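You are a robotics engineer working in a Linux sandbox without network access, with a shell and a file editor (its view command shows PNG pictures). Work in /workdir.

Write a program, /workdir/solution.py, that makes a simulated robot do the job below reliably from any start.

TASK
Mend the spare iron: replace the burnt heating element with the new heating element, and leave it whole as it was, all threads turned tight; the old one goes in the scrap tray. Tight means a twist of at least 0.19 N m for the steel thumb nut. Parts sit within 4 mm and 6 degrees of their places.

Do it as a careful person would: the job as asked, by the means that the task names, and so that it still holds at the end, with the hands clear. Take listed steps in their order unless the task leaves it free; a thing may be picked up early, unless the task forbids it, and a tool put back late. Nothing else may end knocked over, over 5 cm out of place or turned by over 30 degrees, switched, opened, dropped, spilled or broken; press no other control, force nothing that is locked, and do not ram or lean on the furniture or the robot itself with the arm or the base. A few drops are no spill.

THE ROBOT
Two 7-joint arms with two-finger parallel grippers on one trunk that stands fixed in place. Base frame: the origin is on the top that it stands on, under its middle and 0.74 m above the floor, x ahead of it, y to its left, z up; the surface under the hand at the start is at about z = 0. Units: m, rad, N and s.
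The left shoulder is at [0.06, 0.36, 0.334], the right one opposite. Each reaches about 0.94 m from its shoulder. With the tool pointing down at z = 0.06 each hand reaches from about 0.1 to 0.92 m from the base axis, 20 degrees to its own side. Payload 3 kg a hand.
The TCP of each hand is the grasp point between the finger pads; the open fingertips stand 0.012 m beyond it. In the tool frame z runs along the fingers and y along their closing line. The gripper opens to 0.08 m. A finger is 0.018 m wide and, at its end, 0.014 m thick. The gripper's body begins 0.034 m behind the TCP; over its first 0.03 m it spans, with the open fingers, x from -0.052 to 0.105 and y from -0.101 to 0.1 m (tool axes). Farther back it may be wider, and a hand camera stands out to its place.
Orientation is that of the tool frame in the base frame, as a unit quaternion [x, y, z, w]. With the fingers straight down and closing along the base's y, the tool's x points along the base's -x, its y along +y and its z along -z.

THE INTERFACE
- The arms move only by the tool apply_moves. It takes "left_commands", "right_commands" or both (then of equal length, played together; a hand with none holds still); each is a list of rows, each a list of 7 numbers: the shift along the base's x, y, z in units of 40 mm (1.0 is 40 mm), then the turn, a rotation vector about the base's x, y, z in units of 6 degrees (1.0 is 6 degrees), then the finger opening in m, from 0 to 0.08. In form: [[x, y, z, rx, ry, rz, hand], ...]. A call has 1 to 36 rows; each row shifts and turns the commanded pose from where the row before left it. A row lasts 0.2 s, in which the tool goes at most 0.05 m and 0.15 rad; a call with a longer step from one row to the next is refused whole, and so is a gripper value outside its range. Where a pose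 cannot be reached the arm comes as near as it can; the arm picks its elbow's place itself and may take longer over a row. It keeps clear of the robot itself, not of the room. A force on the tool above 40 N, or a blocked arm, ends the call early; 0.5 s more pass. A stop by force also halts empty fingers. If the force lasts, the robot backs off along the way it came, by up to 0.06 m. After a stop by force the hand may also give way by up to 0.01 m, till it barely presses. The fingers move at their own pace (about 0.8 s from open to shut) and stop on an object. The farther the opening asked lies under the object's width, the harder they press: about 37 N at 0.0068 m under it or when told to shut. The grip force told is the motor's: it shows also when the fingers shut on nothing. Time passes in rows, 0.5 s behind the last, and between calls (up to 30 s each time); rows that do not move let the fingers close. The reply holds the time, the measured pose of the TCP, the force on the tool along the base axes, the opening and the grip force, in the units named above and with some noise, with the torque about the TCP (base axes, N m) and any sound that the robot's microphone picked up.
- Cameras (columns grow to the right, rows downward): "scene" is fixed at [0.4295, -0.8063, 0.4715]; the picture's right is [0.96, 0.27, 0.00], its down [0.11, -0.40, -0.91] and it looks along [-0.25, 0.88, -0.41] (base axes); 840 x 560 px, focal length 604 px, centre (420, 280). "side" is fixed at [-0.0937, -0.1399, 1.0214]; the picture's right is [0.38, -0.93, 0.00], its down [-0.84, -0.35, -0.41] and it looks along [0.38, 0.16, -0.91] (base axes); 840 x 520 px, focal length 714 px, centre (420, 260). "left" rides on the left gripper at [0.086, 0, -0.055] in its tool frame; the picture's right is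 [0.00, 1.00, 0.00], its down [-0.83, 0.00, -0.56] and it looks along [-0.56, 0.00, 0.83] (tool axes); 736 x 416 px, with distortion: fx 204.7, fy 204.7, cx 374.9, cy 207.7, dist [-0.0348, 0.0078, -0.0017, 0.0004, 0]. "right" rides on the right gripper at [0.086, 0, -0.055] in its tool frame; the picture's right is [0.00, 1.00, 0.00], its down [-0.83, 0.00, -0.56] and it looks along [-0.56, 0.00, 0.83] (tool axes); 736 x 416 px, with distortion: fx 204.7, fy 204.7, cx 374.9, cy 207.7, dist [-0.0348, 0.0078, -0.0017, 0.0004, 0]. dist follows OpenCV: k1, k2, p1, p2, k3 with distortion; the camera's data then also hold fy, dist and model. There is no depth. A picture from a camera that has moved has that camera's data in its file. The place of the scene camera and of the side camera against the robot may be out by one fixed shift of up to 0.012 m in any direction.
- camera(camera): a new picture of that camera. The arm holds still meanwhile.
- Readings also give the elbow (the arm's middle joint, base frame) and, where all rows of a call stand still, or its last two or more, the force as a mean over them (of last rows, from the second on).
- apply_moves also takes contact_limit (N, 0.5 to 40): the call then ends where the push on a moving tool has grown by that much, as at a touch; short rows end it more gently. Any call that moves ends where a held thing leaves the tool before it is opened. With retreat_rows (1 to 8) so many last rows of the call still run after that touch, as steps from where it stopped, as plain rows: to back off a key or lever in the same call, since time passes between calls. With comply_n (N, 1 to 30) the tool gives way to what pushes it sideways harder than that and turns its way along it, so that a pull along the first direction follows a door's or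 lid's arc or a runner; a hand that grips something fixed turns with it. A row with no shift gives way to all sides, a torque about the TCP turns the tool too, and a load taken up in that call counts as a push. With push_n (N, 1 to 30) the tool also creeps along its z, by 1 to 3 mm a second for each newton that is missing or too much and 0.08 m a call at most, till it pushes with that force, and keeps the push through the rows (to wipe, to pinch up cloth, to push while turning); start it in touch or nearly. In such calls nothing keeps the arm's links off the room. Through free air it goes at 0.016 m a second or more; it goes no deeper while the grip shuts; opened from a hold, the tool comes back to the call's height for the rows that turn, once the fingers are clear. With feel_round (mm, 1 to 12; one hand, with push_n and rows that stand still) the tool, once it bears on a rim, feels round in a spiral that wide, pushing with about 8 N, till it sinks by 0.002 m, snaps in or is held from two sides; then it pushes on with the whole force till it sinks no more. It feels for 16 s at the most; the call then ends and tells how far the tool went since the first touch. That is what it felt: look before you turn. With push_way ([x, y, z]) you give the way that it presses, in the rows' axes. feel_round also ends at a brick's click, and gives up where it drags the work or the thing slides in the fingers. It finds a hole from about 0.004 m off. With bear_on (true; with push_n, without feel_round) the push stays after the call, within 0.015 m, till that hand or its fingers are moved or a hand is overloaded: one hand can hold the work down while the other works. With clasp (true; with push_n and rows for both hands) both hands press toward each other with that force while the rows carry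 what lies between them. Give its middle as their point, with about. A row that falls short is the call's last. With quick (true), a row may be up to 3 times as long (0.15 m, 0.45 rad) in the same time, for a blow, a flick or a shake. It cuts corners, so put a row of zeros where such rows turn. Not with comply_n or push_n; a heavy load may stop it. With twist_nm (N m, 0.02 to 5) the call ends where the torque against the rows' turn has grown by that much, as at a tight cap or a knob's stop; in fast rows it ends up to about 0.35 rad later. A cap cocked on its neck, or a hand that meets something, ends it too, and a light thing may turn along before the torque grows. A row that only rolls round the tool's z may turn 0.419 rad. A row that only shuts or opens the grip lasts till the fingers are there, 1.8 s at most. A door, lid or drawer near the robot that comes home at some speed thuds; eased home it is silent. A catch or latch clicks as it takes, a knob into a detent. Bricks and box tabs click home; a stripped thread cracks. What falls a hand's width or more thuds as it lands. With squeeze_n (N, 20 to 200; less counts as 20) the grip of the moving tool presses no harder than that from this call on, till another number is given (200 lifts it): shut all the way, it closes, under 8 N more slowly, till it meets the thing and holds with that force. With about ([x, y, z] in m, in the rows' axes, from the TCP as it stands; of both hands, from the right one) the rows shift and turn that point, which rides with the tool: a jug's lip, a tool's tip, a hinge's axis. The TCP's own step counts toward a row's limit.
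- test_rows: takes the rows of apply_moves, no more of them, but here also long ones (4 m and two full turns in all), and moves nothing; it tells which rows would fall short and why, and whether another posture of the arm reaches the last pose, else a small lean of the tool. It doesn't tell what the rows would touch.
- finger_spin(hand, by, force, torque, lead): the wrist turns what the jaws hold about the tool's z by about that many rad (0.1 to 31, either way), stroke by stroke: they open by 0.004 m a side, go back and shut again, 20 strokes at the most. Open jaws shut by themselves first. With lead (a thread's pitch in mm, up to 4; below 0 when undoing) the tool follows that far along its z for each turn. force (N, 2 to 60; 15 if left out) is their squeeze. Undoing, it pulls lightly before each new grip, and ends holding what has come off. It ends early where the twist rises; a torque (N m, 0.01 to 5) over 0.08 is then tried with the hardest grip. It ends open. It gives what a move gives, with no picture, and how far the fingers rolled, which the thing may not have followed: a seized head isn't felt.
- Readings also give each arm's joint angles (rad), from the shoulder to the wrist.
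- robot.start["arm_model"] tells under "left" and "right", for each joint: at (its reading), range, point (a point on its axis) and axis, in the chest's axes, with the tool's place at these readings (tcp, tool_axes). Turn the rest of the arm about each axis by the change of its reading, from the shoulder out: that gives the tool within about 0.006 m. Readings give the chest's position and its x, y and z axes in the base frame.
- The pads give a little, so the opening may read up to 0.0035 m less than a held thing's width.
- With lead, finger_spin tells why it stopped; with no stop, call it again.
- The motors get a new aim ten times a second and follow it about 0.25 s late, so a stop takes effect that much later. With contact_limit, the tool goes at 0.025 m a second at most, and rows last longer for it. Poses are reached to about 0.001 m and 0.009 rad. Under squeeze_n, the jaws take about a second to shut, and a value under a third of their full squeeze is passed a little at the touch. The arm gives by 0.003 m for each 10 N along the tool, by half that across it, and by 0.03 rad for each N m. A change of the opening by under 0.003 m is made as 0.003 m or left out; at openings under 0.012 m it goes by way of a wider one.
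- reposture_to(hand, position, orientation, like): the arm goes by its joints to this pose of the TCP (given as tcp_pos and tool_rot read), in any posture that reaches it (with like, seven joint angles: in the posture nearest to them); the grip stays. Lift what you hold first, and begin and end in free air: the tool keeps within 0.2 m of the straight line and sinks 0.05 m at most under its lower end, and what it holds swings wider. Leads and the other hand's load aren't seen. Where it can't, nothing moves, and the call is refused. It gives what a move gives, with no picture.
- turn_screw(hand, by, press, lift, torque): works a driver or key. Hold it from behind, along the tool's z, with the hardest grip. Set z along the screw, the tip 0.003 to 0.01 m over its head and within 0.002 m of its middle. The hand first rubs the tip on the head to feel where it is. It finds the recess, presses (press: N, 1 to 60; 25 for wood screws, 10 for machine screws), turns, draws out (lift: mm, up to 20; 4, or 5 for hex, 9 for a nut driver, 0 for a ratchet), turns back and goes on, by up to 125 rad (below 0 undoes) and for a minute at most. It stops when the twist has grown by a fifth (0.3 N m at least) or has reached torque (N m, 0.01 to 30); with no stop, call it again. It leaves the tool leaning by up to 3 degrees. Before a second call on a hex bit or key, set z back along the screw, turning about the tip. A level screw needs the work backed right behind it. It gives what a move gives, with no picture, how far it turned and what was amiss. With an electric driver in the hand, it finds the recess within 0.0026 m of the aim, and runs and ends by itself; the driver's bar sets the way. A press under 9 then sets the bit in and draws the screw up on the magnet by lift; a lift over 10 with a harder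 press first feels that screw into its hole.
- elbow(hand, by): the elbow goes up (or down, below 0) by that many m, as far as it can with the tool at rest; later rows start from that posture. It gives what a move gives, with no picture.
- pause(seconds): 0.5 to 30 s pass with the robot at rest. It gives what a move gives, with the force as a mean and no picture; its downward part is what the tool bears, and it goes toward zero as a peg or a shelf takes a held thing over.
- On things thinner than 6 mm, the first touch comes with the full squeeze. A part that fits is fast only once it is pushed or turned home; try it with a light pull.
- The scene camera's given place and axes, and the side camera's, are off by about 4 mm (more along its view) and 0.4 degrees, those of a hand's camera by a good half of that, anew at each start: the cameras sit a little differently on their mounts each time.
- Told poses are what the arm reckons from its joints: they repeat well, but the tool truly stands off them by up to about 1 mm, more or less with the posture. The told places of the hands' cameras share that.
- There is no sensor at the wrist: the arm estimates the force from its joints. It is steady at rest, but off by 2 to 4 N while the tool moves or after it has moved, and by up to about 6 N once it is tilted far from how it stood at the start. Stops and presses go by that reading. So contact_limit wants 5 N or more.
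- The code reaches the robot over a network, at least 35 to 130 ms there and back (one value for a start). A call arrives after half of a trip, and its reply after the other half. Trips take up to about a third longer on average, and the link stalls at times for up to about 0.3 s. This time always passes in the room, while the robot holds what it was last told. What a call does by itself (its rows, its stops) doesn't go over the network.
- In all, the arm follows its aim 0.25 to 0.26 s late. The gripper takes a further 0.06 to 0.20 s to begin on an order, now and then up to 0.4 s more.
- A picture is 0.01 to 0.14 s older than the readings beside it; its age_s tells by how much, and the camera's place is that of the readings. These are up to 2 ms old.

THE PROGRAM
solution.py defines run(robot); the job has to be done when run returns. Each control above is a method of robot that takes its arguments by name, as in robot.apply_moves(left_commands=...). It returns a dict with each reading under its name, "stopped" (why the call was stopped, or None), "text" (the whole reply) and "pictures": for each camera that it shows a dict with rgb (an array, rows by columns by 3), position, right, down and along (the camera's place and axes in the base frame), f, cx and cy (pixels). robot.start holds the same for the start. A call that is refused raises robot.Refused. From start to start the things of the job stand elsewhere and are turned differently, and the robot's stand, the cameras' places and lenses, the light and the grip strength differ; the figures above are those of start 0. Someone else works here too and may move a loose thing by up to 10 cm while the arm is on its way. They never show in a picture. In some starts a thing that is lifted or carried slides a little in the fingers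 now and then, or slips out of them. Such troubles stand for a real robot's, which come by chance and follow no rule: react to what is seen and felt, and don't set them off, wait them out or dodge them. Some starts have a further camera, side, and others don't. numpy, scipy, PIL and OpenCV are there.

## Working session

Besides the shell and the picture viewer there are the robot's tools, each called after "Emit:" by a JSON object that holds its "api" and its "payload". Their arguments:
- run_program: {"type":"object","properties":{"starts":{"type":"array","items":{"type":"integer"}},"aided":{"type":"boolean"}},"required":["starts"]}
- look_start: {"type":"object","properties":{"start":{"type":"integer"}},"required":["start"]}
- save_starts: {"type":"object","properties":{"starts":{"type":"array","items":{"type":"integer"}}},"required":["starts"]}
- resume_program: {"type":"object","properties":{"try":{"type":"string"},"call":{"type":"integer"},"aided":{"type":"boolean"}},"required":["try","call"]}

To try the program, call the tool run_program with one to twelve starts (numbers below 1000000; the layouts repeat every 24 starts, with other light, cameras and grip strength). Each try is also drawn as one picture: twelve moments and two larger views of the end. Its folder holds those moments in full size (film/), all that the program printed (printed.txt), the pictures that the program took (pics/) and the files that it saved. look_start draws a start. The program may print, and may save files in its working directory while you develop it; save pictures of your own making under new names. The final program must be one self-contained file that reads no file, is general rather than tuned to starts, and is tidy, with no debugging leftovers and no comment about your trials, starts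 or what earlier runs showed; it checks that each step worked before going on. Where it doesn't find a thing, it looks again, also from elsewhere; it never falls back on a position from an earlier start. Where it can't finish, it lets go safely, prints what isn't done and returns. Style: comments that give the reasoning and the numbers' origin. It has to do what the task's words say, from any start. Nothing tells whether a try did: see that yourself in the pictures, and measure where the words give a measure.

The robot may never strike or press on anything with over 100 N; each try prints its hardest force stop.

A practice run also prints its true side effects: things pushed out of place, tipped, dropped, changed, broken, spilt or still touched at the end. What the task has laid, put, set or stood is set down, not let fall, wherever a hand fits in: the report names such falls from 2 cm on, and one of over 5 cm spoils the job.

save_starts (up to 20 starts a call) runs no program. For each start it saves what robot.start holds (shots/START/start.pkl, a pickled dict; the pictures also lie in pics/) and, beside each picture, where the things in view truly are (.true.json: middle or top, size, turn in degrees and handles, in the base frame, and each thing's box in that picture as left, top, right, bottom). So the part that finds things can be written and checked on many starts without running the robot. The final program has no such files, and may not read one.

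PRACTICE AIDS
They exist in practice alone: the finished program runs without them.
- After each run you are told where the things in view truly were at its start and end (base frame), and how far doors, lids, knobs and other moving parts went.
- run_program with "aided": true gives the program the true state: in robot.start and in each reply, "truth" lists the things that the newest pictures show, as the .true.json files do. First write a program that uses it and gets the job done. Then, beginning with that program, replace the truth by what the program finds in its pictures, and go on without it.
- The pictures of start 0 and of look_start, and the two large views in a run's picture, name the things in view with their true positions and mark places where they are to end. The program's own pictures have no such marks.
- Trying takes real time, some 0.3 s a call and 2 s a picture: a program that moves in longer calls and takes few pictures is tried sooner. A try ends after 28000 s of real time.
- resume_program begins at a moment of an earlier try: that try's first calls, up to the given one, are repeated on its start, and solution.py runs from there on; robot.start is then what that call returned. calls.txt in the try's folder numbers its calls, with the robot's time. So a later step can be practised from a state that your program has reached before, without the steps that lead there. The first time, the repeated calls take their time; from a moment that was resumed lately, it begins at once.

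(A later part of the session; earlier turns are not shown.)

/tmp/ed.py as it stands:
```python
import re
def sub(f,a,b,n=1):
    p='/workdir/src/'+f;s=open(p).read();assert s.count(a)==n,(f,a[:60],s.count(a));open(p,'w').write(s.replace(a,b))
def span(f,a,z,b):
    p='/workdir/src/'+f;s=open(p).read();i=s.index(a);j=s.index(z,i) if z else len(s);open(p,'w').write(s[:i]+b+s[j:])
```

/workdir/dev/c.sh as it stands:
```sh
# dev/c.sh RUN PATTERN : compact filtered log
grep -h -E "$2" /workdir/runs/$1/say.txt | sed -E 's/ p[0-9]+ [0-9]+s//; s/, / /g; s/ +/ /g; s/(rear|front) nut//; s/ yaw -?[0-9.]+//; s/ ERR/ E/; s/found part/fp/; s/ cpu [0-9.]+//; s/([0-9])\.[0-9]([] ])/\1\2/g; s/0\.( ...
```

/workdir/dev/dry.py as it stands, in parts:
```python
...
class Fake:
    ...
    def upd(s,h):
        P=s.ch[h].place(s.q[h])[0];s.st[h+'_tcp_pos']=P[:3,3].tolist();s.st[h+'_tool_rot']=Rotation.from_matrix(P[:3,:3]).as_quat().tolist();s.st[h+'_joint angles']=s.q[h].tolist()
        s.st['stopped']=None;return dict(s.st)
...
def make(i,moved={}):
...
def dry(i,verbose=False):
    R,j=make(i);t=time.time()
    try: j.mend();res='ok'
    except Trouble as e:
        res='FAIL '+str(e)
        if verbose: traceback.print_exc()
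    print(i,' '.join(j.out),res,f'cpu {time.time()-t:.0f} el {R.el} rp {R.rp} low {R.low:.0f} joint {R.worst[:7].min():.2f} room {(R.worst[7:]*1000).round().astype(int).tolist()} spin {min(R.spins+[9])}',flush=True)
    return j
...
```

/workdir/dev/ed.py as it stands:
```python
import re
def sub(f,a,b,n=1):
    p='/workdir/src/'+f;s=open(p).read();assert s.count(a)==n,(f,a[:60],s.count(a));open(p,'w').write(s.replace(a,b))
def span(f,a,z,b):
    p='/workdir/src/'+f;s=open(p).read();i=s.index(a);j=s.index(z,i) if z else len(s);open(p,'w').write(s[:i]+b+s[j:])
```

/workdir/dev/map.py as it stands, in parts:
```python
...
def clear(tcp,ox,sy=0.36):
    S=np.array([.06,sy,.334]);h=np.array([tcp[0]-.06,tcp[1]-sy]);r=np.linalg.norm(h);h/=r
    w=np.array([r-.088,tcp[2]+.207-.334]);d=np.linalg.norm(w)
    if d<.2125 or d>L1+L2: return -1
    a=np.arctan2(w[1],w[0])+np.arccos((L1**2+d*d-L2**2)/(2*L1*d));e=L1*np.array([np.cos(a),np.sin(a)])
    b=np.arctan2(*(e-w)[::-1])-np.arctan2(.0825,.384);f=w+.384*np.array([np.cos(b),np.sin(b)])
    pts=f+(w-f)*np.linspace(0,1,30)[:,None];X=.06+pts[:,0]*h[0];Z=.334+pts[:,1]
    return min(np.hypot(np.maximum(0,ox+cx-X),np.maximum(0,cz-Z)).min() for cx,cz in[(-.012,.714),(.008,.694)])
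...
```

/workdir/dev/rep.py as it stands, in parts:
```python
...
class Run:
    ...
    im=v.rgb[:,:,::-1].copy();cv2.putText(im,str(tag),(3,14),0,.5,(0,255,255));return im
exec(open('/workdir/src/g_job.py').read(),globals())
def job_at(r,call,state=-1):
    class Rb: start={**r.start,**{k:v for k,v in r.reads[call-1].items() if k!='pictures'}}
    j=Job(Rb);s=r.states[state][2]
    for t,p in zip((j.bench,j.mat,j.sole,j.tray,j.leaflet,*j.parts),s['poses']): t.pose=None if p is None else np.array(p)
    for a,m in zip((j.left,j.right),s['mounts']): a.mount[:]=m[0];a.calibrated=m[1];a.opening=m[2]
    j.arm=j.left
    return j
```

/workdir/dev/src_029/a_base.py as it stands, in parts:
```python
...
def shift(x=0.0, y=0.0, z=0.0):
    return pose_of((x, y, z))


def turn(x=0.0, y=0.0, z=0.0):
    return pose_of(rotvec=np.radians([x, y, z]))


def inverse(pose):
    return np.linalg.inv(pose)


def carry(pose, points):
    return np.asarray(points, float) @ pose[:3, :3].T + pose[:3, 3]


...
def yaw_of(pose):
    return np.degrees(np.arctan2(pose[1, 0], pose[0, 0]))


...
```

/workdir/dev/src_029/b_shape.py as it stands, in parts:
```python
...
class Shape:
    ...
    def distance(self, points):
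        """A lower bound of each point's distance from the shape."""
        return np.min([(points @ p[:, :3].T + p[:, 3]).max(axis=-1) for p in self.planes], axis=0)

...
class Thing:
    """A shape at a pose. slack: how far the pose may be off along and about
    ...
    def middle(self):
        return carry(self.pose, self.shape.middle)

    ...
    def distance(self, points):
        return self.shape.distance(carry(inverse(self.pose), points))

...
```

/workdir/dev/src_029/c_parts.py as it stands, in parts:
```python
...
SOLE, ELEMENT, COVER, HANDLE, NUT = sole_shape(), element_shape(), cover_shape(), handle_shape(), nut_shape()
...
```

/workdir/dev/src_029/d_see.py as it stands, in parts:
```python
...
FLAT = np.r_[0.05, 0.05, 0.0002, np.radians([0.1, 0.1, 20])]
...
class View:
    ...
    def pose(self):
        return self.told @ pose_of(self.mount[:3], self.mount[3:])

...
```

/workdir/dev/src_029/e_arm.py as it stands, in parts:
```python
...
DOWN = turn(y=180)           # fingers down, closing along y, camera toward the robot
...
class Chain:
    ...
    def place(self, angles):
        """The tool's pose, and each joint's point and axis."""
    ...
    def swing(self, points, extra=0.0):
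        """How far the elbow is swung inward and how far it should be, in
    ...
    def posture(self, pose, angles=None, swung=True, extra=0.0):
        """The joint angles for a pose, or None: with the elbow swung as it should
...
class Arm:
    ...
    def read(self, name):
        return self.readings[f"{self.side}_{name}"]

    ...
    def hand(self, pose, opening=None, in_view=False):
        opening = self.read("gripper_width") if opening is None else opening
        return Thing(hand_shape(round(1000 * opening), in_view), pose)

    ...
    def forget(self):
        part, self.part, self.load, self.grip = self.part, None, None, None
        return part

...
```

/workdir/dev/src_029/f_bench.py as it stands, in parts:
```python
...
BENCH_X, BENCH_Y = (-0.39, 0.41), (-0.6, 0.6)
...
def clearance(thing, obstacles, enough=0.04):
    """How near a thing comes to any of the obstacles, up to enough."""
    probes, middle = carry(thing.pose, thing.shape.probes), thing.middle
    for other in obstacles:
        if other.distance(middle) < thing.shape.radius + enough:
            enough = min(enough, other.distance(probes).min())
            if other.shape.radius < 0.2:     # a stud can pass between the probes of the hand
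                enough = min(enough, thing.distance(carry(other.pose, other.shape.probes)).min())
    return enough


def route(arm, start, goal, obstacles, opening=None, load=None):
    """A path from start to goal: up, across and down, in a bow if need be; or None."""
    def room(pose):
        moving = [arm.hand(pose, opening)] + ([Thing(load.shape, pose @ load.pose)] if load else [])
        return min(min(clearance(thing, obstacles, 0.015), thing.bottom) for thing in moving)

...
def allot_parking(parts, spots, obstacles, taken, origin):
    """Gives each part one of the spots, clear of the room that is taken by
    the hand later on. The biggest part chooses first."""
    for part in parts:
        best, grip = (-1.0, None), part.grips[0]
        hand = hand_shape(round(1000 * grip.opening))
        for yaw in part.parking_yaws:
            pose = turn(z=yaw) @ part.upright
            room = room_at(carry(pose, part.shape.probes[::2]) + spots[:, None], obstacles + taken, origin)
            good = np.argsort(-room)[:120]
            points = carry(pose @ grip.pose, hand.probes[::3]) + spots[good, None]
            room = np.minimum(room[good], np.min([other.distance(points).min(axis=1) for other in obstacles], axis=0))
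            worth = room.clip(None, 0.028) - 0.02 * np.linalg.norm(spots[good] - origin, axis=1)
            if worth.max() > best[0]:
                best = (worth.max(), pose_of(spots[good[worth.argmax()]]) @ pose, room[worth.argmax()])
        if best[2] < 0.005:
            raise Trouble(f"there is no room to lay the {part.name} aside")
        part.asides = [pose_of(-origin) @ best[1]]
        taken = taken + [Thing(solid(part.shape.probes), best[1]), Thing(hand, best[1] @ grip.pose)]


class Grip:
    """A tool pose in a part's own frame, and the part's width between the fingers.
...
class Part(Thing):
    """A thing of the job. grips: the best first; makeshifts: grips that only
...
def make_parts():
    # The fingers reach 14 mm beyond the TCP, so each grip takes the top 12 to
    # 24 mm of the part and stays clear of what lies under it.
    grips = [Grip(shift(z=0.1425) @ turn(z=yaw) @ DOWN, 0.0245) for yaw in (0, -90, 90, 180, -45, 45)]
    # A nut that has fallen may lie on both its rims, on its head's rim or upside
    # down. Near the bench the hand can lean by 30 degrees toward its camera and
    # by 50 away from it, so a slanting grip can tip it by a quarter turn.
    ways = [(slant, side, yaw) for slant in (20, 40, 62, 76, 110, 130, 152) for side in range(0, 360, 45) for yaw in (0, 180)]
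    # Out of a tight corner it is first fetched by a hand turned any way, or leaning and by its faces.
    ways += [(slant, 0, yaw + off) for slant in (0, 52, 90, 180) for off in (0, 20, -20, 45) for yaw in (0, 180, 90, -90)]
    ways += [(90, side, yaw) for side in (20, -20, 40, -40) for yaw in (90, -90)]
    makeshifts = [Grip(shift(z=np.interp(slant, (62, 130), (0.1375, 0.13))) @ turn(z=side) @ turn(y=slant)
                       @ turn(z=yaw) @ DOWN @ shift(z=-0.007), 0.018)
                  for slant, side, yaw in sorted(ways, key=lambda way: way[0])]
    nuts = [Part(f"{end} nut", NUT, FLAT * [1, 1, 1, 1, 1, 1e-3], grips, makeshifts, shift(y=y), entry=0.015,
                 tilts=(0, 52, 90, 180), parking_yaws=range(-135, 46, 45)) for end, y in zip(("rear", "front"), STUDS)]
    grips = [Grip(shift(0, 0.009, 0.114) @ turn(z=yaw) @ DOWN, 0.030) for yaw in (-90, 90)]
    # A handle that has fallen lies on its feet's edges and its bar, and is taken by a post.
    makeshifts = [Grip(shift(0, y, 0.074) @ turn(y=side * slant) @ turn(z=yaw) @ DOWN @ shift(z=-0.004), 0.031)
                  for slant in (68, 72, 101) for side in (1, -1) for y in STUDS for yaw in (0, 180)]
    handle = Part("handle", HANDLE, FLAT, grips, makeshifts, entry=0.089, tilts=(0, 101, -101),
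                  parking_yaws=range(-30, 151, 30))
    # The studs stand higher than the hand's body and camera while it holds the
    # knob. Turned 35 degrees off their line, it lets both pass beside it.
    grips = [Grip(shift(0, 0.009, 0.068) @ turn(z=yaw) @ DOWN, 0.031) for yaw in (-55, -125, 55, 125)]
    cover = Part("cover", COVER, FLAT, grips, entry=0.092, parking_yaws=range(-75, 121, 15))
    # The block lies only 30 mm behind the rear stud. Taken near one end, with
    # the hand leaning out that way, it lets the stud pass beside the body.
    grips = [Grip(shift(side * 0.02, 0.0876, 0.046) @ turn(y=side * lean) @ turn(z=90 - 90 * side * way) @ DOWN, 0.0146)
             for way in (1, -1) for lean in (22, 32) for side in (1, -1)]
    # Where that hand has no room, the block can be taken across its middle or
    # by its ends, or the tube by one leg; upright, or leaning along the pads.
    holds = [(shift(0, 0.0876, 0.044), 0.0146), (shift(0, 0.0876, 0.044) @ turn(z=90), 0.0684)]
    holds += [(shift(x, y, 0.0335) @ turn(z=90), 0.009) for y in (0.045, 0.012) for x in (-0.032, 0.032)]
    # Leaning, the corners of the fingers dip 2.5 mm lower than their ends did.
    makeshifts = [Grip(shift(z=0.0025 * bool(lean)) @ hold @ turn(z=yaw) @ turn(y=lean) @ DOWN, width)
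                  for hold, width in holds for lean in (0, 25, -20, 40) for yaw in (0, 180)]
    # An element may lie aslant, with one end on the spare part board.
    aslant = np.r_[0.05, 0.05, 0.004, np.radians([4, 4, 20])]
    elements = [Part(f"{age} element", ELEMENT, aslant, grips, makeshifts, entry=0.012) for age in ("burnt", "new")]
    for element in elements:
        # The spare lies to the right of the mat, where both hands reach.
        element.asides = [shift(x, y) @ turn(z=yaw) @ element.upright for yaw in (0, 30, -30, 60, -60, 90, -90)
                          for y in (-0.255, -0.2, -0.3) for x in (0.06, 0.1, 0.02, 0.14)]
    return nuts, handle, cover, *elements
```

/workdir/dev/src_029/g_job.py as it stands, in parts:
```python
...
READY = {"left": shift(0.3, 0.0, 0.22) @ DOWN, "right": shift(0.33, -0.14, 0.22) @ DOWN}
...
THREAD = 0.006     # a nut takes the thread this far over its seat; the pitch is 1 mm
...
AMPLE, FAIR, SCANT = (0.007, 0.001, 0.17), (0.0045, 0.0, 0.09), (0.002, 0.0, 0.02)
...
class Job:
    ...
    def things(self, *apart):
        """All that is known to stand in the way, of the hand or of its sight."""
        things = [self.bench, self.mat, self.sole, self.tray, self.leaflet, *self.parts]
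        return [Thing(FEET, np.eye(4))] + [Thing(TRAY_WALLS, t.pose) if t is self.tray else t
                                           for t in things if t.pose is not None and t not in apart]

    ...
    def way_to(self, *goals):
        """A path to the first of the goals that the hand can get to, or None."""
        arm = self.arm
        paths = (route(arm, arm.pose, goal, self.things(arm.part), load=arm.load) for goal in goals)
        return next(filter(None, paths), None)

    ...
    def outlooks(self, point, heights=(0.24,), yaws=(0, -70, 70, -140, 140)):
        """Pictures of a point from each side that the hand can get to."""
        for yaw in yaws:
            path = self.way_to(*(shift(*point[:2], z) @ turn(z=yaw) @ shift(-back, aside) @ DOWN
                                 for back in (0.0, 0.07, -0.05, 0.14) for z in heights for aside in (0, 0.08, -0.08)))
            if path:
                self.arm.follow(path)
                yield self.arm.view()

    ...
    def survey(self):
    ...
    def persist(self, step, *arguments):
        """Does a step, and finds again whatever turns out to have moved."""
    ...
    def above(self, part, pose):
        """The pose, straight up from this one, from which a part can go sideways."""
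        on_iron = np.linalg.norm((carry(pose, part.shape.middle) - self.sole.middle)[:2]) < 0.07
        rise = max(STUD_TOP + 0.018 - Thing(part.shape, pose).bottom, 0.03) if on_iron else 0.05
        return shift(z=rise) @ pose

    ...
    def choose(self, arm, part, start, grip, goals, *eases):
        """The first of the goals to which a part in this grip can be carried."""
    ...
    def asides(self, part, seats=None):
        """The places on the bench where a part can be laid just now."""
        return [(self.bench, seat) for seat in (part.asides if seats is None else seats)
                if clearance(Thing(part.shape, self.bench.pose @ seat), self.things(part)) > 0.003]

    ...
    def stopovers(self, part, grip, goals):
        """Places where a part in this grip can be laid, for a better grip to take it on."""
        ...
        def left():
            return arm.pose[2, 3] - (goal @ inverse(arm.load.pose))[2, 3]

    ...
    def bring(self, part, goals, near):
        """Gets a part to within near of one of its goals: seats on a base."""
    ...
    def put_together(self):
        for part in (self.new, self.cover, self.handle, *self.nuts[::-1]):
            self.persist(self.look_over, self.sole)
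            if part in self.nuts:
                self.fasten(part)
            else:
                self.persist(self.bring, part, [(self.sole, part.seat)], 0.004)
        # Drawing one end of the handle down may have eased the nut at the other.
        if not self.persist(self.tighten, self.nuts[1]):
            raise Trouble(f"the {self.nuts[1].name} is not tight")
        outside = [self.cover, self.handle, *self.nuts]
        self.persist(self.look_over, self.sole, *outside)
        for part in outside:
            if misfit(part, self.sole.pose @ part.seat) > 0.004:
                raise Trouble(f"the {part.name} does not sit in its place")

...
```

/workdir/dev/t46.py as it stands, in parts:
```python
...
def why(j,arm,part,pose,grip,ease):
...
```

```bash
cd /workdir/dev; export OMP_NUM_THREADS=1; cat > t54.py <<'E'
from t46 import *
for name in ('029_start10','029_start8'):
    r=Run(name);last=None;lastn=0
    for p in range(1,len(r.pics)):
        n,h,st=r.pics[p];t=[t for t in st.get('truth',[]) if 'leaflet' in t['name']]
        if t:
            c=(*t[0]['centre'][:2],t[0]['yaw'])
            if last and c!=last:
                print(name,'pic',p,'calls',lastn,n,last,'->',c)
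                j=job_at(r,n,[i for i,s in enumerate(r.states) if s[2]['call']<=n][-1])
                for m in range(lastn,n):
                    st=r.reads[m];q=np.array(st['left_joint angles']);ch=j.left.chain;P,pts,ax=ch.place(q)
                    W=np.array([pts[4],pts[4]-.08*ax[5],pts[4]+.08*ax[5],*(pts[4]+np.outer((.044,.09,.15),ax[4]))])
                    if r.log[m][0]!='camera':print('    ',m+1,r.log[m][0],P[:3,3],round(yaw_of(P@DOWN)),'F',st['left_contact_force'],'hand',round(clearance(j.left.hand(P),[j.leaflet]),3),'wrist',j.leaflet.distance(W))
            last,lastn=c,n
E
python3 t54.py | cut -c1-190 | head -40
```

```text
029_start10 pic 53 calls 219 224 (0.535, -0.1, -90.0) -> (0.538, -0.108, -91.0)
     220 apply_moves [0.474 0.198 0.053] -97 F [0.7, -0.7, 1.5] hand 0.003 wrist [0.177 0.175 0.179 0.217 0.258 0.313]
     221 apply_moves [0.474 0.198 0.053] -97 F [0.4, 0.4, 2.2] hand 0.004 wrist [0.178 0.176 0.18  0.218 0.259 0.313]
     222 apply_moves [0.474 0.198 0.053] -97 F [0.2, 0.4, 2.3] hand 0.004 wrist [0.178 0.176 0.18  0.218 0.259 0.313]
     223 apply_moves [0.473 0.199 0.153] -97 F [0.0, -1.8, 1.6] hand 0.01 wrist [0.231 0.23  0.232 0.274 0.318 0.376]
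029_start8 pic 164 calls 551 554 (0.5, -0.114, -90.0) -> (0.503, -0.115, -91.0)
     552 elbow [0.469 0.171 0.226] 30 F [0.3, 1.6, -0.1] hand 0.018 wrist [0.245 0.237 0.252 0.288 0.334 0.394]
     553 apply_moves [0.442 0.142 0.174] 60 F [-1.5, 2.7, -0.2] hand 0.003 wrist [0.241 0.23  0.251 0.284 0.329 0.389]
029_start8 pic 192 calls 634 638 (0.503, -0.115, -91.0) -> (0.504, -0.115, -91.0)
     635 apply_moves [0.471 0.124 0.26 ] 23 F [1.2, 2.7, 0.1] hand 0.04 wrist [0.262 0.253 0.271 0.305 0.35  0.409]
     636 elbow [0.471 0.124 0.26 ] 23 F [1.1, 1.9, -0.4] hand 0.04 wrist [0.262 0.264 0.26  0.306 0.352 0.412]
     637 apply_moves [0.443 0.14  0.176] 60 F [-0.9, 2.8, -0.9] hand 0.003 wrist [0.241 0.232 0.25  0.284 0.33  0.389]
```

```bash
cd /workdir; cat > /tmp/e3.py <<'E'
import sys;sys.path.insert(0,'/workdir/dev')
from ed import *
sub('f_bench.py',"""    ways = [(slant, side, yaw) for slant in (20, 40, 62, 76, 110, 130, 152) for side in range(0, 360, 45) for yaw in (0, 180)]
""","""    ways = list(itertools.product((20, 40, 62, 76, 110, 130, 152), np.arange(0, 360, 22.5), (0, 180)))
""")
sub('f_bench.py',"for side in (20, -20, 40, -40) for yaw","for side in (22.5, -22.5, 45, -45) for yaw")
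sub('f_bench.py',"""    # A handle that has fallen lies on its feet's edges and its bar, and is taken by a post.
    makeshifts = [Grip(""","""    # Close by the wall or the leaflet, the hand leans along the bar to give the wrist room.
    makeshifts = [Grip(shift(0, 0.009, 0.114) @ turn(z=yaw) @ turn(y=lean) @ DOWN, 0.030)
                  for yaw in (-90, 90) for lean in (20, -20)]
    # A handle that has fallen lies on its feet's edges and its bar, and is taken by a post.
    makeshifts += [Grip(""")
sub('f_bench.py',"""                  for slant in (68, 72, 101) for side""","""                   for slant in (68, 72, 101) for side""")
sub('f_bench.py',"""    cover = Part("cover", COVER, FLAT, grips, entry=0.092, parking_yaws=range(-75, 121, 15))
""","""    # Leaning, the corners of the fingers dip 2.5 mm lower than their ends did.
    makeshifts = [Grip(shift(0, 0.009, 0.068 + 0.0025 * bool(lean)) @ turn(z=yaw) @ turn(y=lean) @ DOWN, 0.031)
                  for lean in (0, 20, -20, 35) for yaw in range(0, 360, 30)]
    cover = Part("cover", COVER, FLAT, grips, makeshifts, entry=0.092, parking_yaws=range(-75, 121, 15))
""")
sub('f_bench.py',"""    # Leaning, the corners of the fingers dip 2.5 mm lower than their ends did.
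    makeshifts = [Grip(shift(z=0.0025""","""    makeshifts = [Grip(shift(z=0.0025""")
sub('f_bench.py',"if other.shape.radius < 0.2:     # a stud can pass between the probes of the hand","if other.shape.radius < 0.3:     # a stud or a corner can pass between the probes of the hand")
sub('g_job.py',"""            path = self.way_to(*(shift(*point[:2], z) @ turn(z=yaw) @ shift(-back, aside) @ DOWN
                                 for back in (0.0, 0.07, -0.05, 0.14) for z in heights for aside in (0, 0.08, -0.08)))
""","""            poses = [shift(*point[:2], z) @ turn(z=yaw) @ shift(-back, aside) @ DOWN
                     for back in (0.0, 0.07, -0.05, 0.14) for z in heights for aside in (0, 0.08, -0.08)]
            path = self.way_to(*(pose for pose in poses if clearance(self.arm.hand(pose), self.things(self.arm.part)) > 0.015))
""")
sub('g_job.py',"""        outside = [self.cover, self.handle, *self.nuts]
        self.persist(self.look_over, self.sole, *outside)
        for part in outside:
""","""        # The handle and the nuts can only sit that low if all that is under them is home.
        self.persist(self.look_over, self.sole, self.handle, *self.nuts)
        for part in (self.handle, *self.nuts):
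""")
E
python3 /tmp/e3.py; cd dev; cat > dry5.py <<'E'
# dry test of parked parts that someone has moved: python3 dry5.py cover|handle|nut first last
import dry as D,sys,time,os
from dry import *
def case(kind,n,verbose=False):
    rng=np.random.default_rng(n);i=n%24
    R,j=make(i);j.survey()
    aside=[j.cover,j.handle,*j.nuts[::-1]]
    hands=[j.left.hand(p@j.burnt.grips[0].pose) for p in (j.burnt.pose,j.tray.pose@shift(z=.004)@j.burnt.upright)]
    allot_parking(aside,j.parking,j.things(*aside),hands+[j.tray],j.bench.pose[:3,3])
    k={'cover':0,'handle':1,'nut':2+int(rng.integers(2))}[kind];part=aside[k]
    for p in aside[k:]: p.pose=j.bench.pose@p.asides[0]
    j.burnt.pose=j.tray.pose@shift(z=.004)@j.burnt.upright;j.new.pose=j.sole.pose
    home=part.pose
    for _ in range(100):
        a=rng.uniform(0,2*np.pi);d=rng.uniform(.04,.1);part.pose=shift(d*np.cos(a),d*np.sin(a))@home
        if clearance(part,j.things(part)+[j.tray])>float(os.environ.get('C',.01)) and carry(part.pose,part.shape.probes)[:,1].max()-j.bench.pose[1,3]<.6:break
    p=part.middle.round(3);t0=time.time();j.out.clear()
    goals=[(j.sole,shift(z=THREAD*(kind=='nut'))@part.seat@turn(z=y)) for y in ((0,-90,90,180) if kind=='nut' else (0,))]
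    try: j.bring(part,goals,.004);res='ok'
    except Trouble as e:
        res='FAIL '+str(e)[-40:]+f' wall {j.bench.pose[0,3]+.41-p[0]:.3f} leaf {p[1]-j.leaflet.pose[1,3]-.21:.3f}'
        if verbose: traceback.print_exc()
    print(n,kind,p[:2],' '.join(j.out),res,f'cpu {time.time()-t0:.0f}',flush=True)
    return j,part,goals
if __name__=='__main__':
    for n in range(int(sys.argv[2]),int(sys.argv[3])): case(sys.argv[1],n)
E
export OMP_NUM_THREADS=1; (timeout 570 python3 dry5.py cover 0 72 > /tmp/m1.txt 2>&1 &  timeout 570 python3 dry5.py handle 0 72 > /tmp/m2.txt 2>&1; wait); for f in /tmp/m1.txt /tmp/m2.txt; do wc -l $f; grep -v -E "\] [chrf]:l[0-3] ok" $f | cut -c1-140; done
```

```text
37 /tmp/m1.txt
8 cover [0.55 0.21]  FAIL taken by neither hand as it seems to lie wall 0.095 leaf 0.114 cpu 43
11 cover [0.523 0.224] c:r2 ok cpu 1
42 /tmp/m2.txt
4 handle [0.544 0.364]  FAIL taken by neither hand as it seems to lie wall 0.101 leaf 0.145 cpu 0
36 handle [0.542 0.23 ] h:r1 ok cpu 1
```

```bash
cd /workdir/dev; export OMP_NUM_THREADS=1; cat > t55.py <<'E'
from dry5 import *
import collections
src=open('t46.py').read();exec(src[src.index('def why'):src.index('if __name__')],globals())
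np.set_printoptions(precision=3,suppress=True,linewidth=200)
for kind,n in (('cover',8),('handle',4)):
    j,part,goals=case(kind,n);gs=part.grips+part.makeshifts;arm=j.left
    w=[why(j,arm,part,part.pose,g,SCANT) for g in gs];ok=[i for i,x in enumerate(w) if x=='OK']
    print(dict(collections.Counter(w)) if len(w)>30 else w,ok,'yaw',yaw_of(part.pose))
    for i in ok[:4]:
        g=gs[i];so=j.stopovers(part,g,goals);high=j.above(part,part.pose)@g.pose
        print('  ',i,len(so),collections.Counter(why(j,arm,part,b.pose@s,g,SCANT) for b,s in so),bool(j.choose(arm,part,high,g,so,SCANT)))
E
python3 t55.py
```

```text
8 cover [0.55 0.21]  FAIL taken by neither hand as it seems to lie wall 0.095 leaf 0.114 cpu 40
{'tall': 37, 'q7': 2, 'room': 8, 'OK': 3, 'q6': 2} [25, 31, 46] yaw -45.0
   25 49 Counter({'OK': 29, 'leaflet': 8, 'room': 5, 'q7': 4, 'q6': 2, 'tall': 1}) False
   31 49 Counter({'OK': 28, 'leaflet': 9, 'room': 5, 'q6': 3, 'q7': 2, 'tall': 1, 'handle': 1}) False
   46 34 Counter({'OK': 14, 'leaflet': 7, 'tall': 7, 'q6': 3, 'q7': 2, 'room': 1}) False
4 handle [0.544 0.364]  FAIL taken by neither hand as it seems to lie wall 0.101 leaf 0.145 cpu 0
['tall', 'tall', 'tall', 'tall', 'tall', 'tall', 'floor', 'floor', 'floor', 'floor', 'floor', 'floor', 'floor', 'floor', 'floor', 'floor', 'floor', 'floor', 'floor', 'floor', 'floor', 'floor', 'floor', 'floor', 'floor', 'floor', 'floor', 'floor', 'floor', 'floor'] [] yaw 59.99999999999999
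```

```bash
cd /workdir; for s in 5 24 26 28 29 32 33 36; do echo "-- $s"; W=150 sh dev/c.sh 029_start$s '!!|SLID|-> False|found part (burnt|handle|rear|front)' | awk '/neither/{n++; if(n>1) exit} {print}' | head -14; done; echo; grep -l "element is not in the fingers" runs/0*/say.txt
```

```text
-- 5
[211] weigh cover SLID m .81 c .81 s 1007 w .0305 slid [-0 0 6] [-0 -1 -6] at [576 244 69] tilt 1 E [1 0 0] -0 Ttilt 1
[230] !! put: Astray the burnt element is not in the fingers
[243] fp burnt element 0:.82 52:.00 90:.00 180:.00 at [342 19 42] tilt 0 E [0 1 0] -0 Ttilt 1
[291] weigh new element SLID m .81 c .81 s 1170 w .0146 slid [-0 0 0] [0 -2 0] at [335 -86 169] tilt 2 E [1 1 0] 0 Ttilt 2
[329] weigh cover SLID m .77 c .77 s 1006 w .0308 slid [0 0 2] [-0 -0 -4] at [334 -94 183] tilt 1 E [0 2 0] 0 Ttilt 1
-- 24
[325] weigh new element SLID m .71 c .71 s 1087 w .0146 slid [0 0 0] [2 -1 -0] at [257 -294 69] tilt 1 E [0 -0 1] -0 Ttilt 1
[354] weigh new element SLID m .83 c .83 s 1160 w .0146 slid [-3 0 -3] [-0 -0 0] at [330 -353 70] tilt 0 E [-0 0 1] -0.5
-- 26
[314] weigh new element SLID m .73 c .73 s 635 w .07 slid [-0 0 -1] [2 1 2] at [344 -300 69] tilt 0 E [-1 -0 2] 1 Ttilt 2
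[317] weigh new element SLID m .73 c .73 s 642 w .07 slid [-0 1 -2] [3 6 2] at [386 -301 57] tilt 5 E [1 1 0] 0 Ttilt 3
[341] weigh new element SLID m .71 c .71 s 1169 w .0142 slid [-4 -0 4] [-0 5 0] at [386 -302 69] tilt 11 E [-0 0 1] -0 Ttilt 12
[365] weigh new element SLID m .75 c .75 s 1153 w .0145 slid [-0 -0 1] [0 0 0] at [344 -302 71] tilt 0 E [-0 0 2] 0.1
[390] !! track: Astray the cover is not where it was
[399] !! plan: Astray the cover can be taken by neither hand as it seems to lie
-- 28
[304] weigh new element SLID m .88 c .88 s 1135 w .0144 slid [-3 -0 -0] [0 0 -0] at [273 -273 70] tilt 0 E [1 -0 1] -0.3
[374] weigh cover SLID m .73 c .73 s 1043 w .0311 slid [0 -0 -0] [-0 0 -0] at [431 336 76] tilt 0 E [0 1 0] -0.1
[544] !! track: Astray the  is not where it was
[558] fp  0:.70 52:.43 90:.43 180:.48 at [447 394 8] tilt 0 E [0 0 -0]
[579] fp  0:.69 52:.45 90:.43 180:.48 at [416 488 8] tilt 0 E [-0 1 -0]
-- 29
[279] weigh new element SLID m .91 c .91 s 1152 w .0149 slid [7 0 -5] [-0 -3 0] at [352 -383 70] tilt 0 E [0 0 0] -0 Ttilt 1
[509] !! track: Astray the  is not where it was
[523] fp  0:.72 52:.51 90:.46 180:.47 at [417 338 8] tilt 0 E [-0 0 -0]
-- 32
[286] weigh new element SLID m .77 c .77 s 1140 w .0147 slid [2 0 -0] [0 -5 0] at [234 -343 69] tilt 0 E [0 0 0] 0.2
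-- 33
[278] weigh new element SLID m .69 c .69 s 958 w .0696 slid [-0 0 1] [-0 2 -0] at [311 -296 70] tilt 0 E [2 1 1] -0.3
[301] weigh new element SLID m .75 c .75 s 1134 w .014 slid [-6 0 4] [1 6 0] at [337 -353 69] tilt 0 E [1 3 0] 0.5
[423] !! bring: Astray the handle is not in the fingers
[430] fp handle 0:.71 52:.00 90:.36 180:.00 at [423 266 37] tilt 0 E [0 0 0] -0.4
-- 36
[310] weigh new element SLID m .78 c .78 s 1141 w .0145 slid [0 0 -0] [-0 0 -0] at [277 -323 69] tilt 0 E [-0 1 0] 0.4
[374] !! track: Astray the handle is not where it was
[382] fp handle 0:.74 52:.00 90:.21 180:.00 at [559 402 37] tilt 0 E [0 0 0] 0.6

runs/027_start10/say.txt
runs/027_start2/say.txt
runs/027_start20/say.txt
runs/029_start5/say.txt
```

```bash
cd /workdir/dev; export OMP_NUM_THREADS=1; cat > dry5.py <<'E'
# dry test of parked parts that someone has moved: python3 dry5.py first last [repeats]
import dry as D,sys,time,os
from dry import *
def setup(i):
    R,j=make(i);j.survey()
    aside=[j.cover,j.handle,*j.nuts[::-1]]
    hands=[j.left.hand(p@j.burnt.grips[0].pose) for p in (j.burnt.pose,j.tray.pose@shift(z=.004)@j.burnt.upright)]
    allot_parking(aside,j.parking,j.things(*aside),hands+[j.tray],j.bench.pose[:3,3])
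    return R,j,aside,dict(R.q)
def case(S,i,k,n,go=True):
    R,j,aside,q=S;rng=np.random.default_rng([i,k,n]);part=aside[k]
    R.q.update(q)
    for a in (j.left,j.right): a.forget();a.readings.update(R.upd(a.side))
    j.arm=j.left
    for m,p in enumerate(aside): p.pose=j.bench.pose@p.asides[0] if m>=k else j.sole.pose@p.seat
    j.burnt.pose=j.tray.pose@shift(z=.004)@j.burnt.upright;j.new.pose=j.sole.pose
    home=part.pose
    for _ in range(100):
        a=rng.uniform(0,2*np.pi);d=rng.uniform(.04,.1);part.pose=shift(d*np.cos(a),d*np.sin(a))@home
        if clearance(part,j.things(part)+[j.tray])>float(os.environ.get('C',.01)) and carry(part.pose,part.shape.probes)[:,1].max()-j.bench.pose[1,3]<.6:break
    p=part.middle.round(3);t0=time.time();j.out.clear()
    goals=[(j.sole,shift(z=THREAD*(k>1))@part.seat@turn(z=y)) for y in ((0,-90,90,180) if k>1 else (0,))]
    if not go: return j,part,goals
    try: j.bring(part,goals,.004);res='ok'
    except Trouble as e:
        res='FAIL '+str(e)[-40:]+f' wall {j.bench.pose[0,3]+.41-p[0]:.3f} leaf {p[1]-j.leaflet.pose[1,3]-.21:.3f}'
    print((i,k,n),part.name,p[:2],' '.join(j.out),res,f'cpu {time.time()-t0:.0f}',flush=True)
if __name__=='__main__':
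    for i in range(int(sys.argv[1]),int(sys.argv[2])):
        S=setup(i)
        for k in range(4):
            for n in range(int(sys.argv[3])): case(S,i,k,n)
E
(python3 dry5.py 0 12 4 > /tmp/m1.txt 2>&1 &  python3 dry5.py 12 24 4 > /tmp/m2.txt 2>&1; wait); cat /tmp/m1.txt /tmp/m2.txt > /tmp/m.txt; wc -l /tmp/m.txt; grep -c '>0\]' /tmp/m.txt; grep -v " ok cpu" /tmp/m.txt | cut -c1-140
```

```text
384 /tmp/m.txt
60
(3, 0, 2) cover [0.556 0.203]  FAIL taken by neither hand as it seems to lie wall 0.089 leaf 0.054 cpu 1
(8, 2, 1) front nut [0.621 0.232]  FAIL taken by neither hand as it seems to lie wall 0.024 leaf 0.136 cpu 1
(8, 2, 2) front nut [0.613 0.366]  FAIL taken by neither hand as it seems to lie wall 0.032 leaf 0.270 cpu 1
(10, 0, 0) cover [0.553 0.253]  FAIL taken by neither hand as it seems to lie wall 0.092 leaf 0.143 cpu 67
(15, 3, 2) rear nut [0.651 0.266]  FAIL taken by neither hand as it seems to lie wall 0.044 leaf 0.152 cpu 1
(15, 3, 3) rear nut [0.648 0.275]  FAIL taken by neither hand as it seems to lie wall 0.047 leaf 0.161 cpu 1
(21, 2, 2) front nut [0.62  0.335]  FAIL taken by neither hand as it seems to lie wall 0.025 leaf 0.192 cpu 1
```

```bash
cd /workdir/dev; export OMP_NUM_THREADS=1; cat > t55.py <<'E'
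from dry5 import *
import collections
src=open('t46.py').read();exec(src[src.index('def why'):src.index('if __name__')],globals())
np.set_printoptions(precision=3,suppress=True,linewidth=200)
for i,k,n in ((15,3,2),(8,2,2),(10,0,0)):
    S=setup(i);j,part,goals=case(S,i,k,n,False);gs=part.grips+part.makeshifts;arm=j.left
    w=[why(j,arm,part,part.pose,g,SCANT) for g in gs];ok=[i for i,x in enumerate(w) if x=='OK']
    print(part.name,part.middle,'parked',[carry(j.bench.pose@p.asides[0],p.shape.middle)[:2] for p in S[2]],'wall',j.bench.pose[0,3]+.41)
    for sl in (0,20,40):print('  ',sl,dict(collections.Counter(x for x,g in zip(w,gs) if round(g.slant)==sl)))
    for i in ok[:2]:
        g=gs[i];so=j.stopovers(part,g,goals);high=j.above(part,part.pose)@g.pose
        load=Thing(part.shape,inverse(g.pose))
        print('  ',i,len(so),'start room',arm.chain.room(arm.chain.posture(high))[7:],clearance(arm.hand(high,g.width),j.things(part)),clearance(Thing(part.shape,high@load.pose),j.things(part)),'toready',bool(route(arm,high,READY['left'],j.things(part),g.width,load)))
E
python3 t55.py
```

```text
rear nut [0.651 0.266 0.009] parked [array([0.495, 0.22 ]), array([0.525, 0.385]), array([0.45, 0.31]), array([0.615, 0.31 ])] wall 0.695
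   0 {'tall': 21, 'q7': 1}
   20 {'tall': 27, 'room': 2, 'q7': 3}
   40 {'tall': 12, 'floor': 16, 'room': 2, 'q6': 2}
front nut [0.613 0.366 0.009] parked [array([0.46, 0.2 ]), array([0.415, 0.335]), array([0.565, 0.305]), array([0.505, 0.35 ])] wall 0.645
   0 {'tall': 20, 'q7': 2}
   20 {'tall': 23, 'q7': 2, 'room': 7}
   40 {'tall': 9, 'floor': 16, 'room': 4, 'q6': 3}
cover [0.553 0.253 0.026] parked [array([0.505, 0.215]), array([0.385, 0.41 ]), array([0.445, 0.32 ]), array([0.505, 0.35 ])] wall 0.645
   0 {'tall': 15, 'q7': 1}
   20 {'tall': 8, 'room': 6, 'OK': 6, 'route': 1, 'q7': 3}
   40 {}
   22 34 start room [0.054 0.139 0.432 0.038] 0.008467795040879522 -0.013379454592898188 toready False
   25 49 start room [0.056 0.119 0.378 0.056] 0.008467795040879522 -0.013379454592898188 toready False
```

```bash
cd /workdir; cat > /tmp/e4.py <<'E'
import sys;sys.path.insert(0,'/workdir/dev')
from ed import *
sub('f_bench.py',"""            worth = room.clip(None, 0.028) - 0.02 * np.linalg.norm(spots[good] - origin, axis=1)
""","""            # Best near the iron, and not within 0.15 m of the wall, where the hand has little choice of grips.
            x, y, _ = (spots[good] - origin).T
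            worth = room.clip(None, 0.028) - 0.02 * np.hypot(x, y) - 0.15 * (x + 0.15 - BENCH_X[1]).clip(0)
""")
E
cp src/f_bench.py /tmp/f_before.py; cd dev; export OMP_NUM_THREADS=1; cat > t56.py <<'E'
from dry5 import *
for i in range(int(sys.argv[1]),int(sys.argv[2])):
    R,j,aside,q=setup(i);o=[]
    for p in aside:p.pose=j.bench.pose@p.asides[0]
    for p in aside:o.append(f"{(j.bench.pose[0,3]+.41-p.middle[0])*1000:.0f}/{clearance(p,j.things(p))*1000:.0f}")
    print(i,' '.join(o),flush=True)
E
(python3 t56.py 0 12 > /tmp/p1.txt & python3 t56.py 12 24 > /tmp/p2.txt; wait); cat /tmp/p1.txt /tmp/p2.txt > /tmp/pa.txt; python3 /tmp/e4.py; (python3 t56.py 0 12 > /tmp/p1.txt & python3 t56.py 12 24 > /tmp/p2.txt; wait); cat /tmp/p1.txt /tmp/p2.txt | paste /tmp/pa.txt -
```

```text
0 185/29 185/29 260/34 290/31	0 185/29 185/29 260/34 290/31
1 245/25 245/31 275/34 140/37	1 245/25 245/31 275/34 140/37
2 170/27 320/40 260/35 200/27	2 170/27 320/40 260/35 200/27
3 155/27 215/29 230/27 110/29	3 155/27 215/36 230/27 170/36
4 230/19 125/19 275/32 275/19	4 230/16 230/16 125/25 275/19
5 170/32 230/31 350/35 350/35	5 170/32 230/31 350/35 350/35
6 185/29 185/29 260/40 365/40	6 185/29 185/29 260/40 365/40
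7 140/31 140/31 260/40 410/33	7 140/32 170/34 260/36 410/33
8 185/29 230/29 80/29 140/29	8 185/29 230/28 260/31 170/28
9 170/26 215/33 140/26 140/33	9 170/31 215/29 155/29 260/33
10 140/30 260/40 200/40 140/34	10 140/30 260/37 200/38 155/37
11 170/29 185/34 335/22 260/34	11 170/29 185/34 335/22 260/34
12 170/31 110/31 200/29 335/22	12 170/31 155/40 335/22 260/40
13 170/26 230/35 260/29 140/26	13 170/37 230/33 260/29 155/33
14 215/29 230/30 110/38 335/22	14 215/28 230/30 335/22 125/28
15 200/26 170/37 245/26 80/29	15 200/26 170/37 245/26 320/40
16 185/28 380/40 245/28 215/28	16 185/28 380/40 245/28 215/28
17 170/28 185/37 320/40 335/22	17 170/28 185/37 320/40 335/22
18 155/29 395/21 410/23 305/28	18 155/29 395/21 410/23 305/28
19 215/24 200/29 80/29 260/35	19 215/24 200/29 260/35 275/37
20 155/29 200/34 305/40 125/33	20 155/29 200/34 305/35 305/35
21 215/26 260/34 80/29 185/26	21 215/26 260/34 185/26 155/39
22 185/26 200/27 305/27 80/28	22 185/26 200/27 305/27 170/39
23 170/30 170/30 305/40 275/27	23 170/30 170/30 305/40 275/27
```

```bash
cd /workdir/dev; export OMP_NUM_THREADS=1; cat dry4.py; (timeout 570 python3 dry.py 0 1 2 3 4 5 6 7 8 9 10 11 > /tmp/d1.txt 2>&1 &  timeout 570 python3 dry.py 12 13 14 15 16 17 18 19 20 21 22 23 > /tmp/d2.txt 2>&1; wait); cat /tmp/d1.txt /tmp/d2.txt | sed -E 's/ (r|f|h|c|b):l0//g; s/ el [0-9]+ rp [0-9]+//; s/ spin.*//' | cut -c1-120
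```

```text
# dry run with slides in the fingers
import dry as D,sys,time,os
from dry import *
D.VERB=bool(os.environ.get('V'))
def case(n,verbose=False):
    rng=np.random.default_rng(n);R,j=make(n%24);t=time.time()
    def weigh():
        a=j.arm
        if rng.random()<.12 and (a.load.pose@a.grip.pose)[2,3]<.008:
            d=shift(rng.normal()*.001,0,rng.uniform(0,.006))@turn(y=rng.uniform(-7,7),z=rng.uniform(-5,5)*(a.part is j.cover))
            a.load.pose=d@a.load.pose;a.part.pose=a.pose@a.load.pose;j.out.append('~')
    j.weigh=weigh
    try: j.mend();res='ok'
    except Trouble as e:
        res='FAIL '+str(e)
        if verbose: traceback.print_exc()
    print(n,' '.join(j.out).replace(' ~','~'),res,f'cpu {time.time()-t:.0f} joint {R.worst[:7].min():.2f} room {(R.worst[7:]*1000).round().astype(int).tolist()}',flush=True)
    return j
if __name__=='__main__':
    for n in range(int(sys.argv[1]),int(sys.argv[2])): case(n,int(sys.argv[2])-int(sys.argv[1])==1)
0 n:r5(10s) [0>0] n:l0 ok cpu 38 low 10 joint 0.01 room [3, 1, 49, 46]
1 n:l0 ok cpu 20 low 10 joint 0.08 room [1, 0, 23, 23]
2 n:r19 [0>0] n:l0 ok cpu 26 low 10 joint 0.04 room [2, 4, 46, 32]
3 n:r0 ok cpu 21 low 10 joint 0.08 room [1, 1, 23, 46]
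4 n:r0 ok cpu 18 low 10 joint 0.05 room [1, 1, 49, 24]
5 n:r0 ok cpu 23 low 10 joint 0.08 room [0, 0, 31, 27]
6 n:r0 ok cpu 22 low 8 joint 0.06 room [1, 3, 45, 50]
7 n:r10 [0>0] n:r0 ok cpu 24 low 10 joint 0.03 room [1, 0, 1, 29]
8 n:r0 ok cpu 20 low 10 joint 0.03 room [2, 0, 23, 56]
9 n:r16(4s) [0>0] n:r0 ok cpu 27 low 10 joint 0.03 room [5, 1, 23, 38]
10 n:l0 ok cpu 21 low 10 joint 0.06 room [2, 0, 23, 36]
11 n:r0 ok cpu 20 low 10 joint 0.03 room [6, -1, 23, 41]
12 n:l0 ok cpu 20 low 10 joint 0.01 room [1, -13, 10, 42]
13 n:l0 ok cpu 19 low 10 joint 0.10 room [2, 0, 29, 53]
14 n:l0 ok cpu 23 low 10 joint 0.08 room [2, 3, 9, 40]
15 n:r0 ok cpu 30 low 10 joint 0.02 room [-1, 3, 46, 58]
16 n:r0 ok cpu 24 low 8 joint 0.06 room [1, 1, 45, 64]
17 n:r16 [0>0] n:l0 ok cpu 26 low 10 joint 0.04 room [-2, 1, 46, 31]
18 n:r0 ok cpu 21 low 10 joint 0.02 room [-1, 2, 75, 12]
19 r:l1 n:r0 r:l1 ok cpu 19 low 10 joint 0.05 room [8, 0, 49, 70]
20 n:r1 [0>0] n:r0 ok cpu 29 low 10 joint 0.03 room [2, 0, 30, 44]
21 n:r2(3s) ok cpu 28 low 10 joint 0.03 room [1, 0, 49, 47]
22 n:r1(5s) [0>0] n:r0 ok cpu 32 low 10 joint 0.02 room [0, 1, 30, 70]
23 n:r0 ok cpu 22 low 10 joint 0.07 room [4, 3, 30, 48]
```

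```bash
cd /workdir/dev; export OMP_NUM_THREADS=1; V=1 python3 dry.py 12 | cut -c1-220; cat > t57.py <<'E'
from dry5 import *
R,j,aside,q=setup(12);print([carry(j.bench.pose@p.asides[0],p.shape.middle)[:2].round(3) for p in aside],[round(yaw_of(p.asides[0])) for p in aside])
E
python3 t57.py
```

```text
    163 left [ 0.235 -0.09   0.178] yaw 0 tilt 0 sh 72 tall 262 mast 85 head 300 swing 46/25 put_together>fasten>persist>bring>put>travel>follow>play>call ['f:l0']
12 r:l0 f:l0 h:l0 c:l0 b:l0 n:l0 c:l0 h:l0 f:l0 f:l0 r:l0 r:l0 f:l0 ok cpu 19 el 33 rp 4 low 10 joint 0.01 room [1, -13, 10, 42] spin 1.8
[array([0.475, 0.175]), array([0.49 , 0.385]), array([0.31 , 0.115]), array([0.385, 0.445])] [-45, 0, -90, -90]
```

```bash
cd /workdir/dev; export OMP_NUM_THREADS=1; cat > t58.py <<'E'
import dry as D
from dry import *
np.set_printoptions(precision=3,suppress=True,linewidth=200)
W=D.WHY
def WHY(s,h,c,q,P):
    W(s,h,c,q,P)
    if s.n in (162,163,164):
        ch=s.job.left.chain;print(s.n,P[:3,3],round(yaw_of(P@DOWN)),np.round(c.swing(c.place(q)[1])[:2]),'q',q.round(2),'mast',round(ch.room(q)[8],3),'j',round(ch.room(q)[:7].min(),2),ch.room(q)[:7].argmin())
D.WHY=WHY
dry(12)
E
python3 t58.py | cut -c1-150 | tail -32
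```

```text
162 [0.31  0.115 0.026] -90 [18. 27.] q [-1.36 -0.45  2.41  2.7   1.27  0.31 -1.72] mast 0.085 j 0.06 5
162 [0.31  0.115 0.036] -90 [17. 27.] q [-1.32 -0.41  2.36  2.72  1.19  0.31 -1.66] mast 0.093 j 0.06 5
162 [0.31  0.115 0.046] -90 [16. 27.] q [-1.27 -0.37  2.3   2.75  1.11  0.31 -1.59] mast 0.101 j 0.06 5
162 [0.31  0.115 0.056] -90 [15. 27.] q [-1.21 -0.33  2.23  2.77  1.02  0.31 -1.53] mast 0.111 j 0.06 5
162 [0.31  0.115 0.066] -90 [14. 28.] q [-1.13 -0.29  2.13  2.79  0.93  0.31 -1.46] mast 0.122 j 0.06 5
162 [0.31  0.115 0.066] -90 [14. 28.] q [-1.13 -0.29  2.13  2.79  0.93  0.31 -1.46] mast 0.122 j 0.06 5
162 [0.31  0.115 0.066] -90 [14. 28.] q [-1.13 -0.29  2.13  2.79  0.93  0.31 -1.46] mast 0.122 j 0.06 5
163 [0.31  0.115 0.094] -90 [11. 28.] q [-0.75 -0.19  1.68  2.85  0.62  0.33 -1.23] mast 0.157 j 0.08 5
163 [0.31  0.115 0.122] -90 [16. 28.] q [-0.36 -0.3   1.3   2.85  0.67  0.47 -1.26] mast 0.146 j 0.19 3
163 [0.31  0.115 0.15 ] -90 [22. 28.] q [-0.22 -0.43  1.15  2.84  0.72  0.62 -1.3 ] mast 0.137 j 0.2 3
163 [0.31  0.115 0.178] -90 [27. 28.] q [-0.15 -0.54  1.06  2.82  0.72  0.75 -1.31] mast 0.136 j 0.21 3
163 [0.31  0.115 0.178] -90 [27. 28.] q [-0.15 -0.54  1.06  2.82  0.72  0.75 -1.31] mast 0.136 j 0.21 3
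163 [0.304 0.098 0.178] -82 [28. 27.] q [-0.17 -0.55  1.11  2.8   0.75  0.76 -1.15] mast 0.125 j 0.24 3
163 [0.297 0.081 0.178] -75 [30. 27.] q [-0.19 -0.56  1.17  2.77  0.77  0.77 -0.99] mast 0.113 j 0.27 3
163 [0.291 0.064 0.178] -67 [31. 26.] q [-0.21 -0.57  1.23  2.74  0.8   0.79 -0.84] mast 0.102 j 0.3 3
163 [0.285 0.047 0.178] -60 [32. 26.] q [-0.24 -0.58  1.29  2.7   0.82  0.81 -0.68] mast 0.09 j 0.33 3
163 [0.279 0.03  0.178] -52 [34. 25.] q [-0.27 -0.6   1.35  2.67  0.84  0.83 -0.53] mast 0.078 j 0.37 3
163 [0.272 0.013 0.178] -45 [35. 25.] q [-0.3  -0.62  1.4   2.63  0.87  0.85 -0.38] mast 0.065 j 0.41 3
163 [ 0.266 -0.004  0.178] -37 [37. 25.] q [-0.32 -0.64  1.45  2.59  0.89  0.87 -0.23] mast 0.052 j 0.45 3
163 [ 0.26  -0.021  0.178] -30 [39. 25.] q [-0.35 -0.67  1.49  2.55  0.91  0.9  -0.08] mast 0.039 j 0.49 3
163 [ 0.254 -0.038  0.178] -22 [41. 25.] q [-0.38 -0.7   1.54  2.51  0.94  0.93  0.07] mast 0.026 j 0.53 3
163 [ 0.247 -0.055  0.178] -15 [42. 25.] q [-0.4  -0.73  1.57  2.46  0.96  0.95  0.22] mast 0.013 j 0.58 3
163 [ 0.241 -0.073  0.178] -7 [44. 25.] q [-0.43 -0.77  1.6   2.42  0.98  0.98  0.36] mast -0.0 j 0.62 3
163 [ 0.235 -0.09   0.178] 0 [46. 25.] q [-0.45 -0.8   1.63  2.37  1.    1.01  0.51] mast -0.013 j 0.67 3
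163 [ 0.235 -0.09   0.178] 0 [46. 25.] q [-0.45 -0.8   1.63  2.37  1.    1.01  0.51] mast -0.013 j 0.67 3
163 [ 0.235 -0.09   0.178] 0 [46. 25.] q [-0.45 -0.8   1.63  2.37  1.    1.01  0.51] mast -0.013 j 0.67 3
164 [ 0.235 -0.09   0.178] 0 [25. 25.] q [-0.5  -0.44  1.72  2.41  0.65  0.77  0.74] mast 0.068 j 0.36 1
164 [ 0.235 -0.09   0.178] 0 [25. 25.] q [-0.5  -0.44  1.72  2.41  0.65  0.77  0.74] mast 0.068 j 0.36 1
164 [ 0.235 -0.09   0.178] 0 [25. 25.] q [-0.5  -0.44  1.72  2.41  0.65  0.77  0.74] mast 0.068 j 0.36 1
12 r:l0 f:l0 h:l0 c:l0 b:l0 n:l0 c:l0 h:l0 f:l0 f:l0 r:l0 r:l0 f:l0 ok cpu 18 el 33 rp 4 low 10 joint 0.01 room [1, -13, 10, 42] spin 1.8
```

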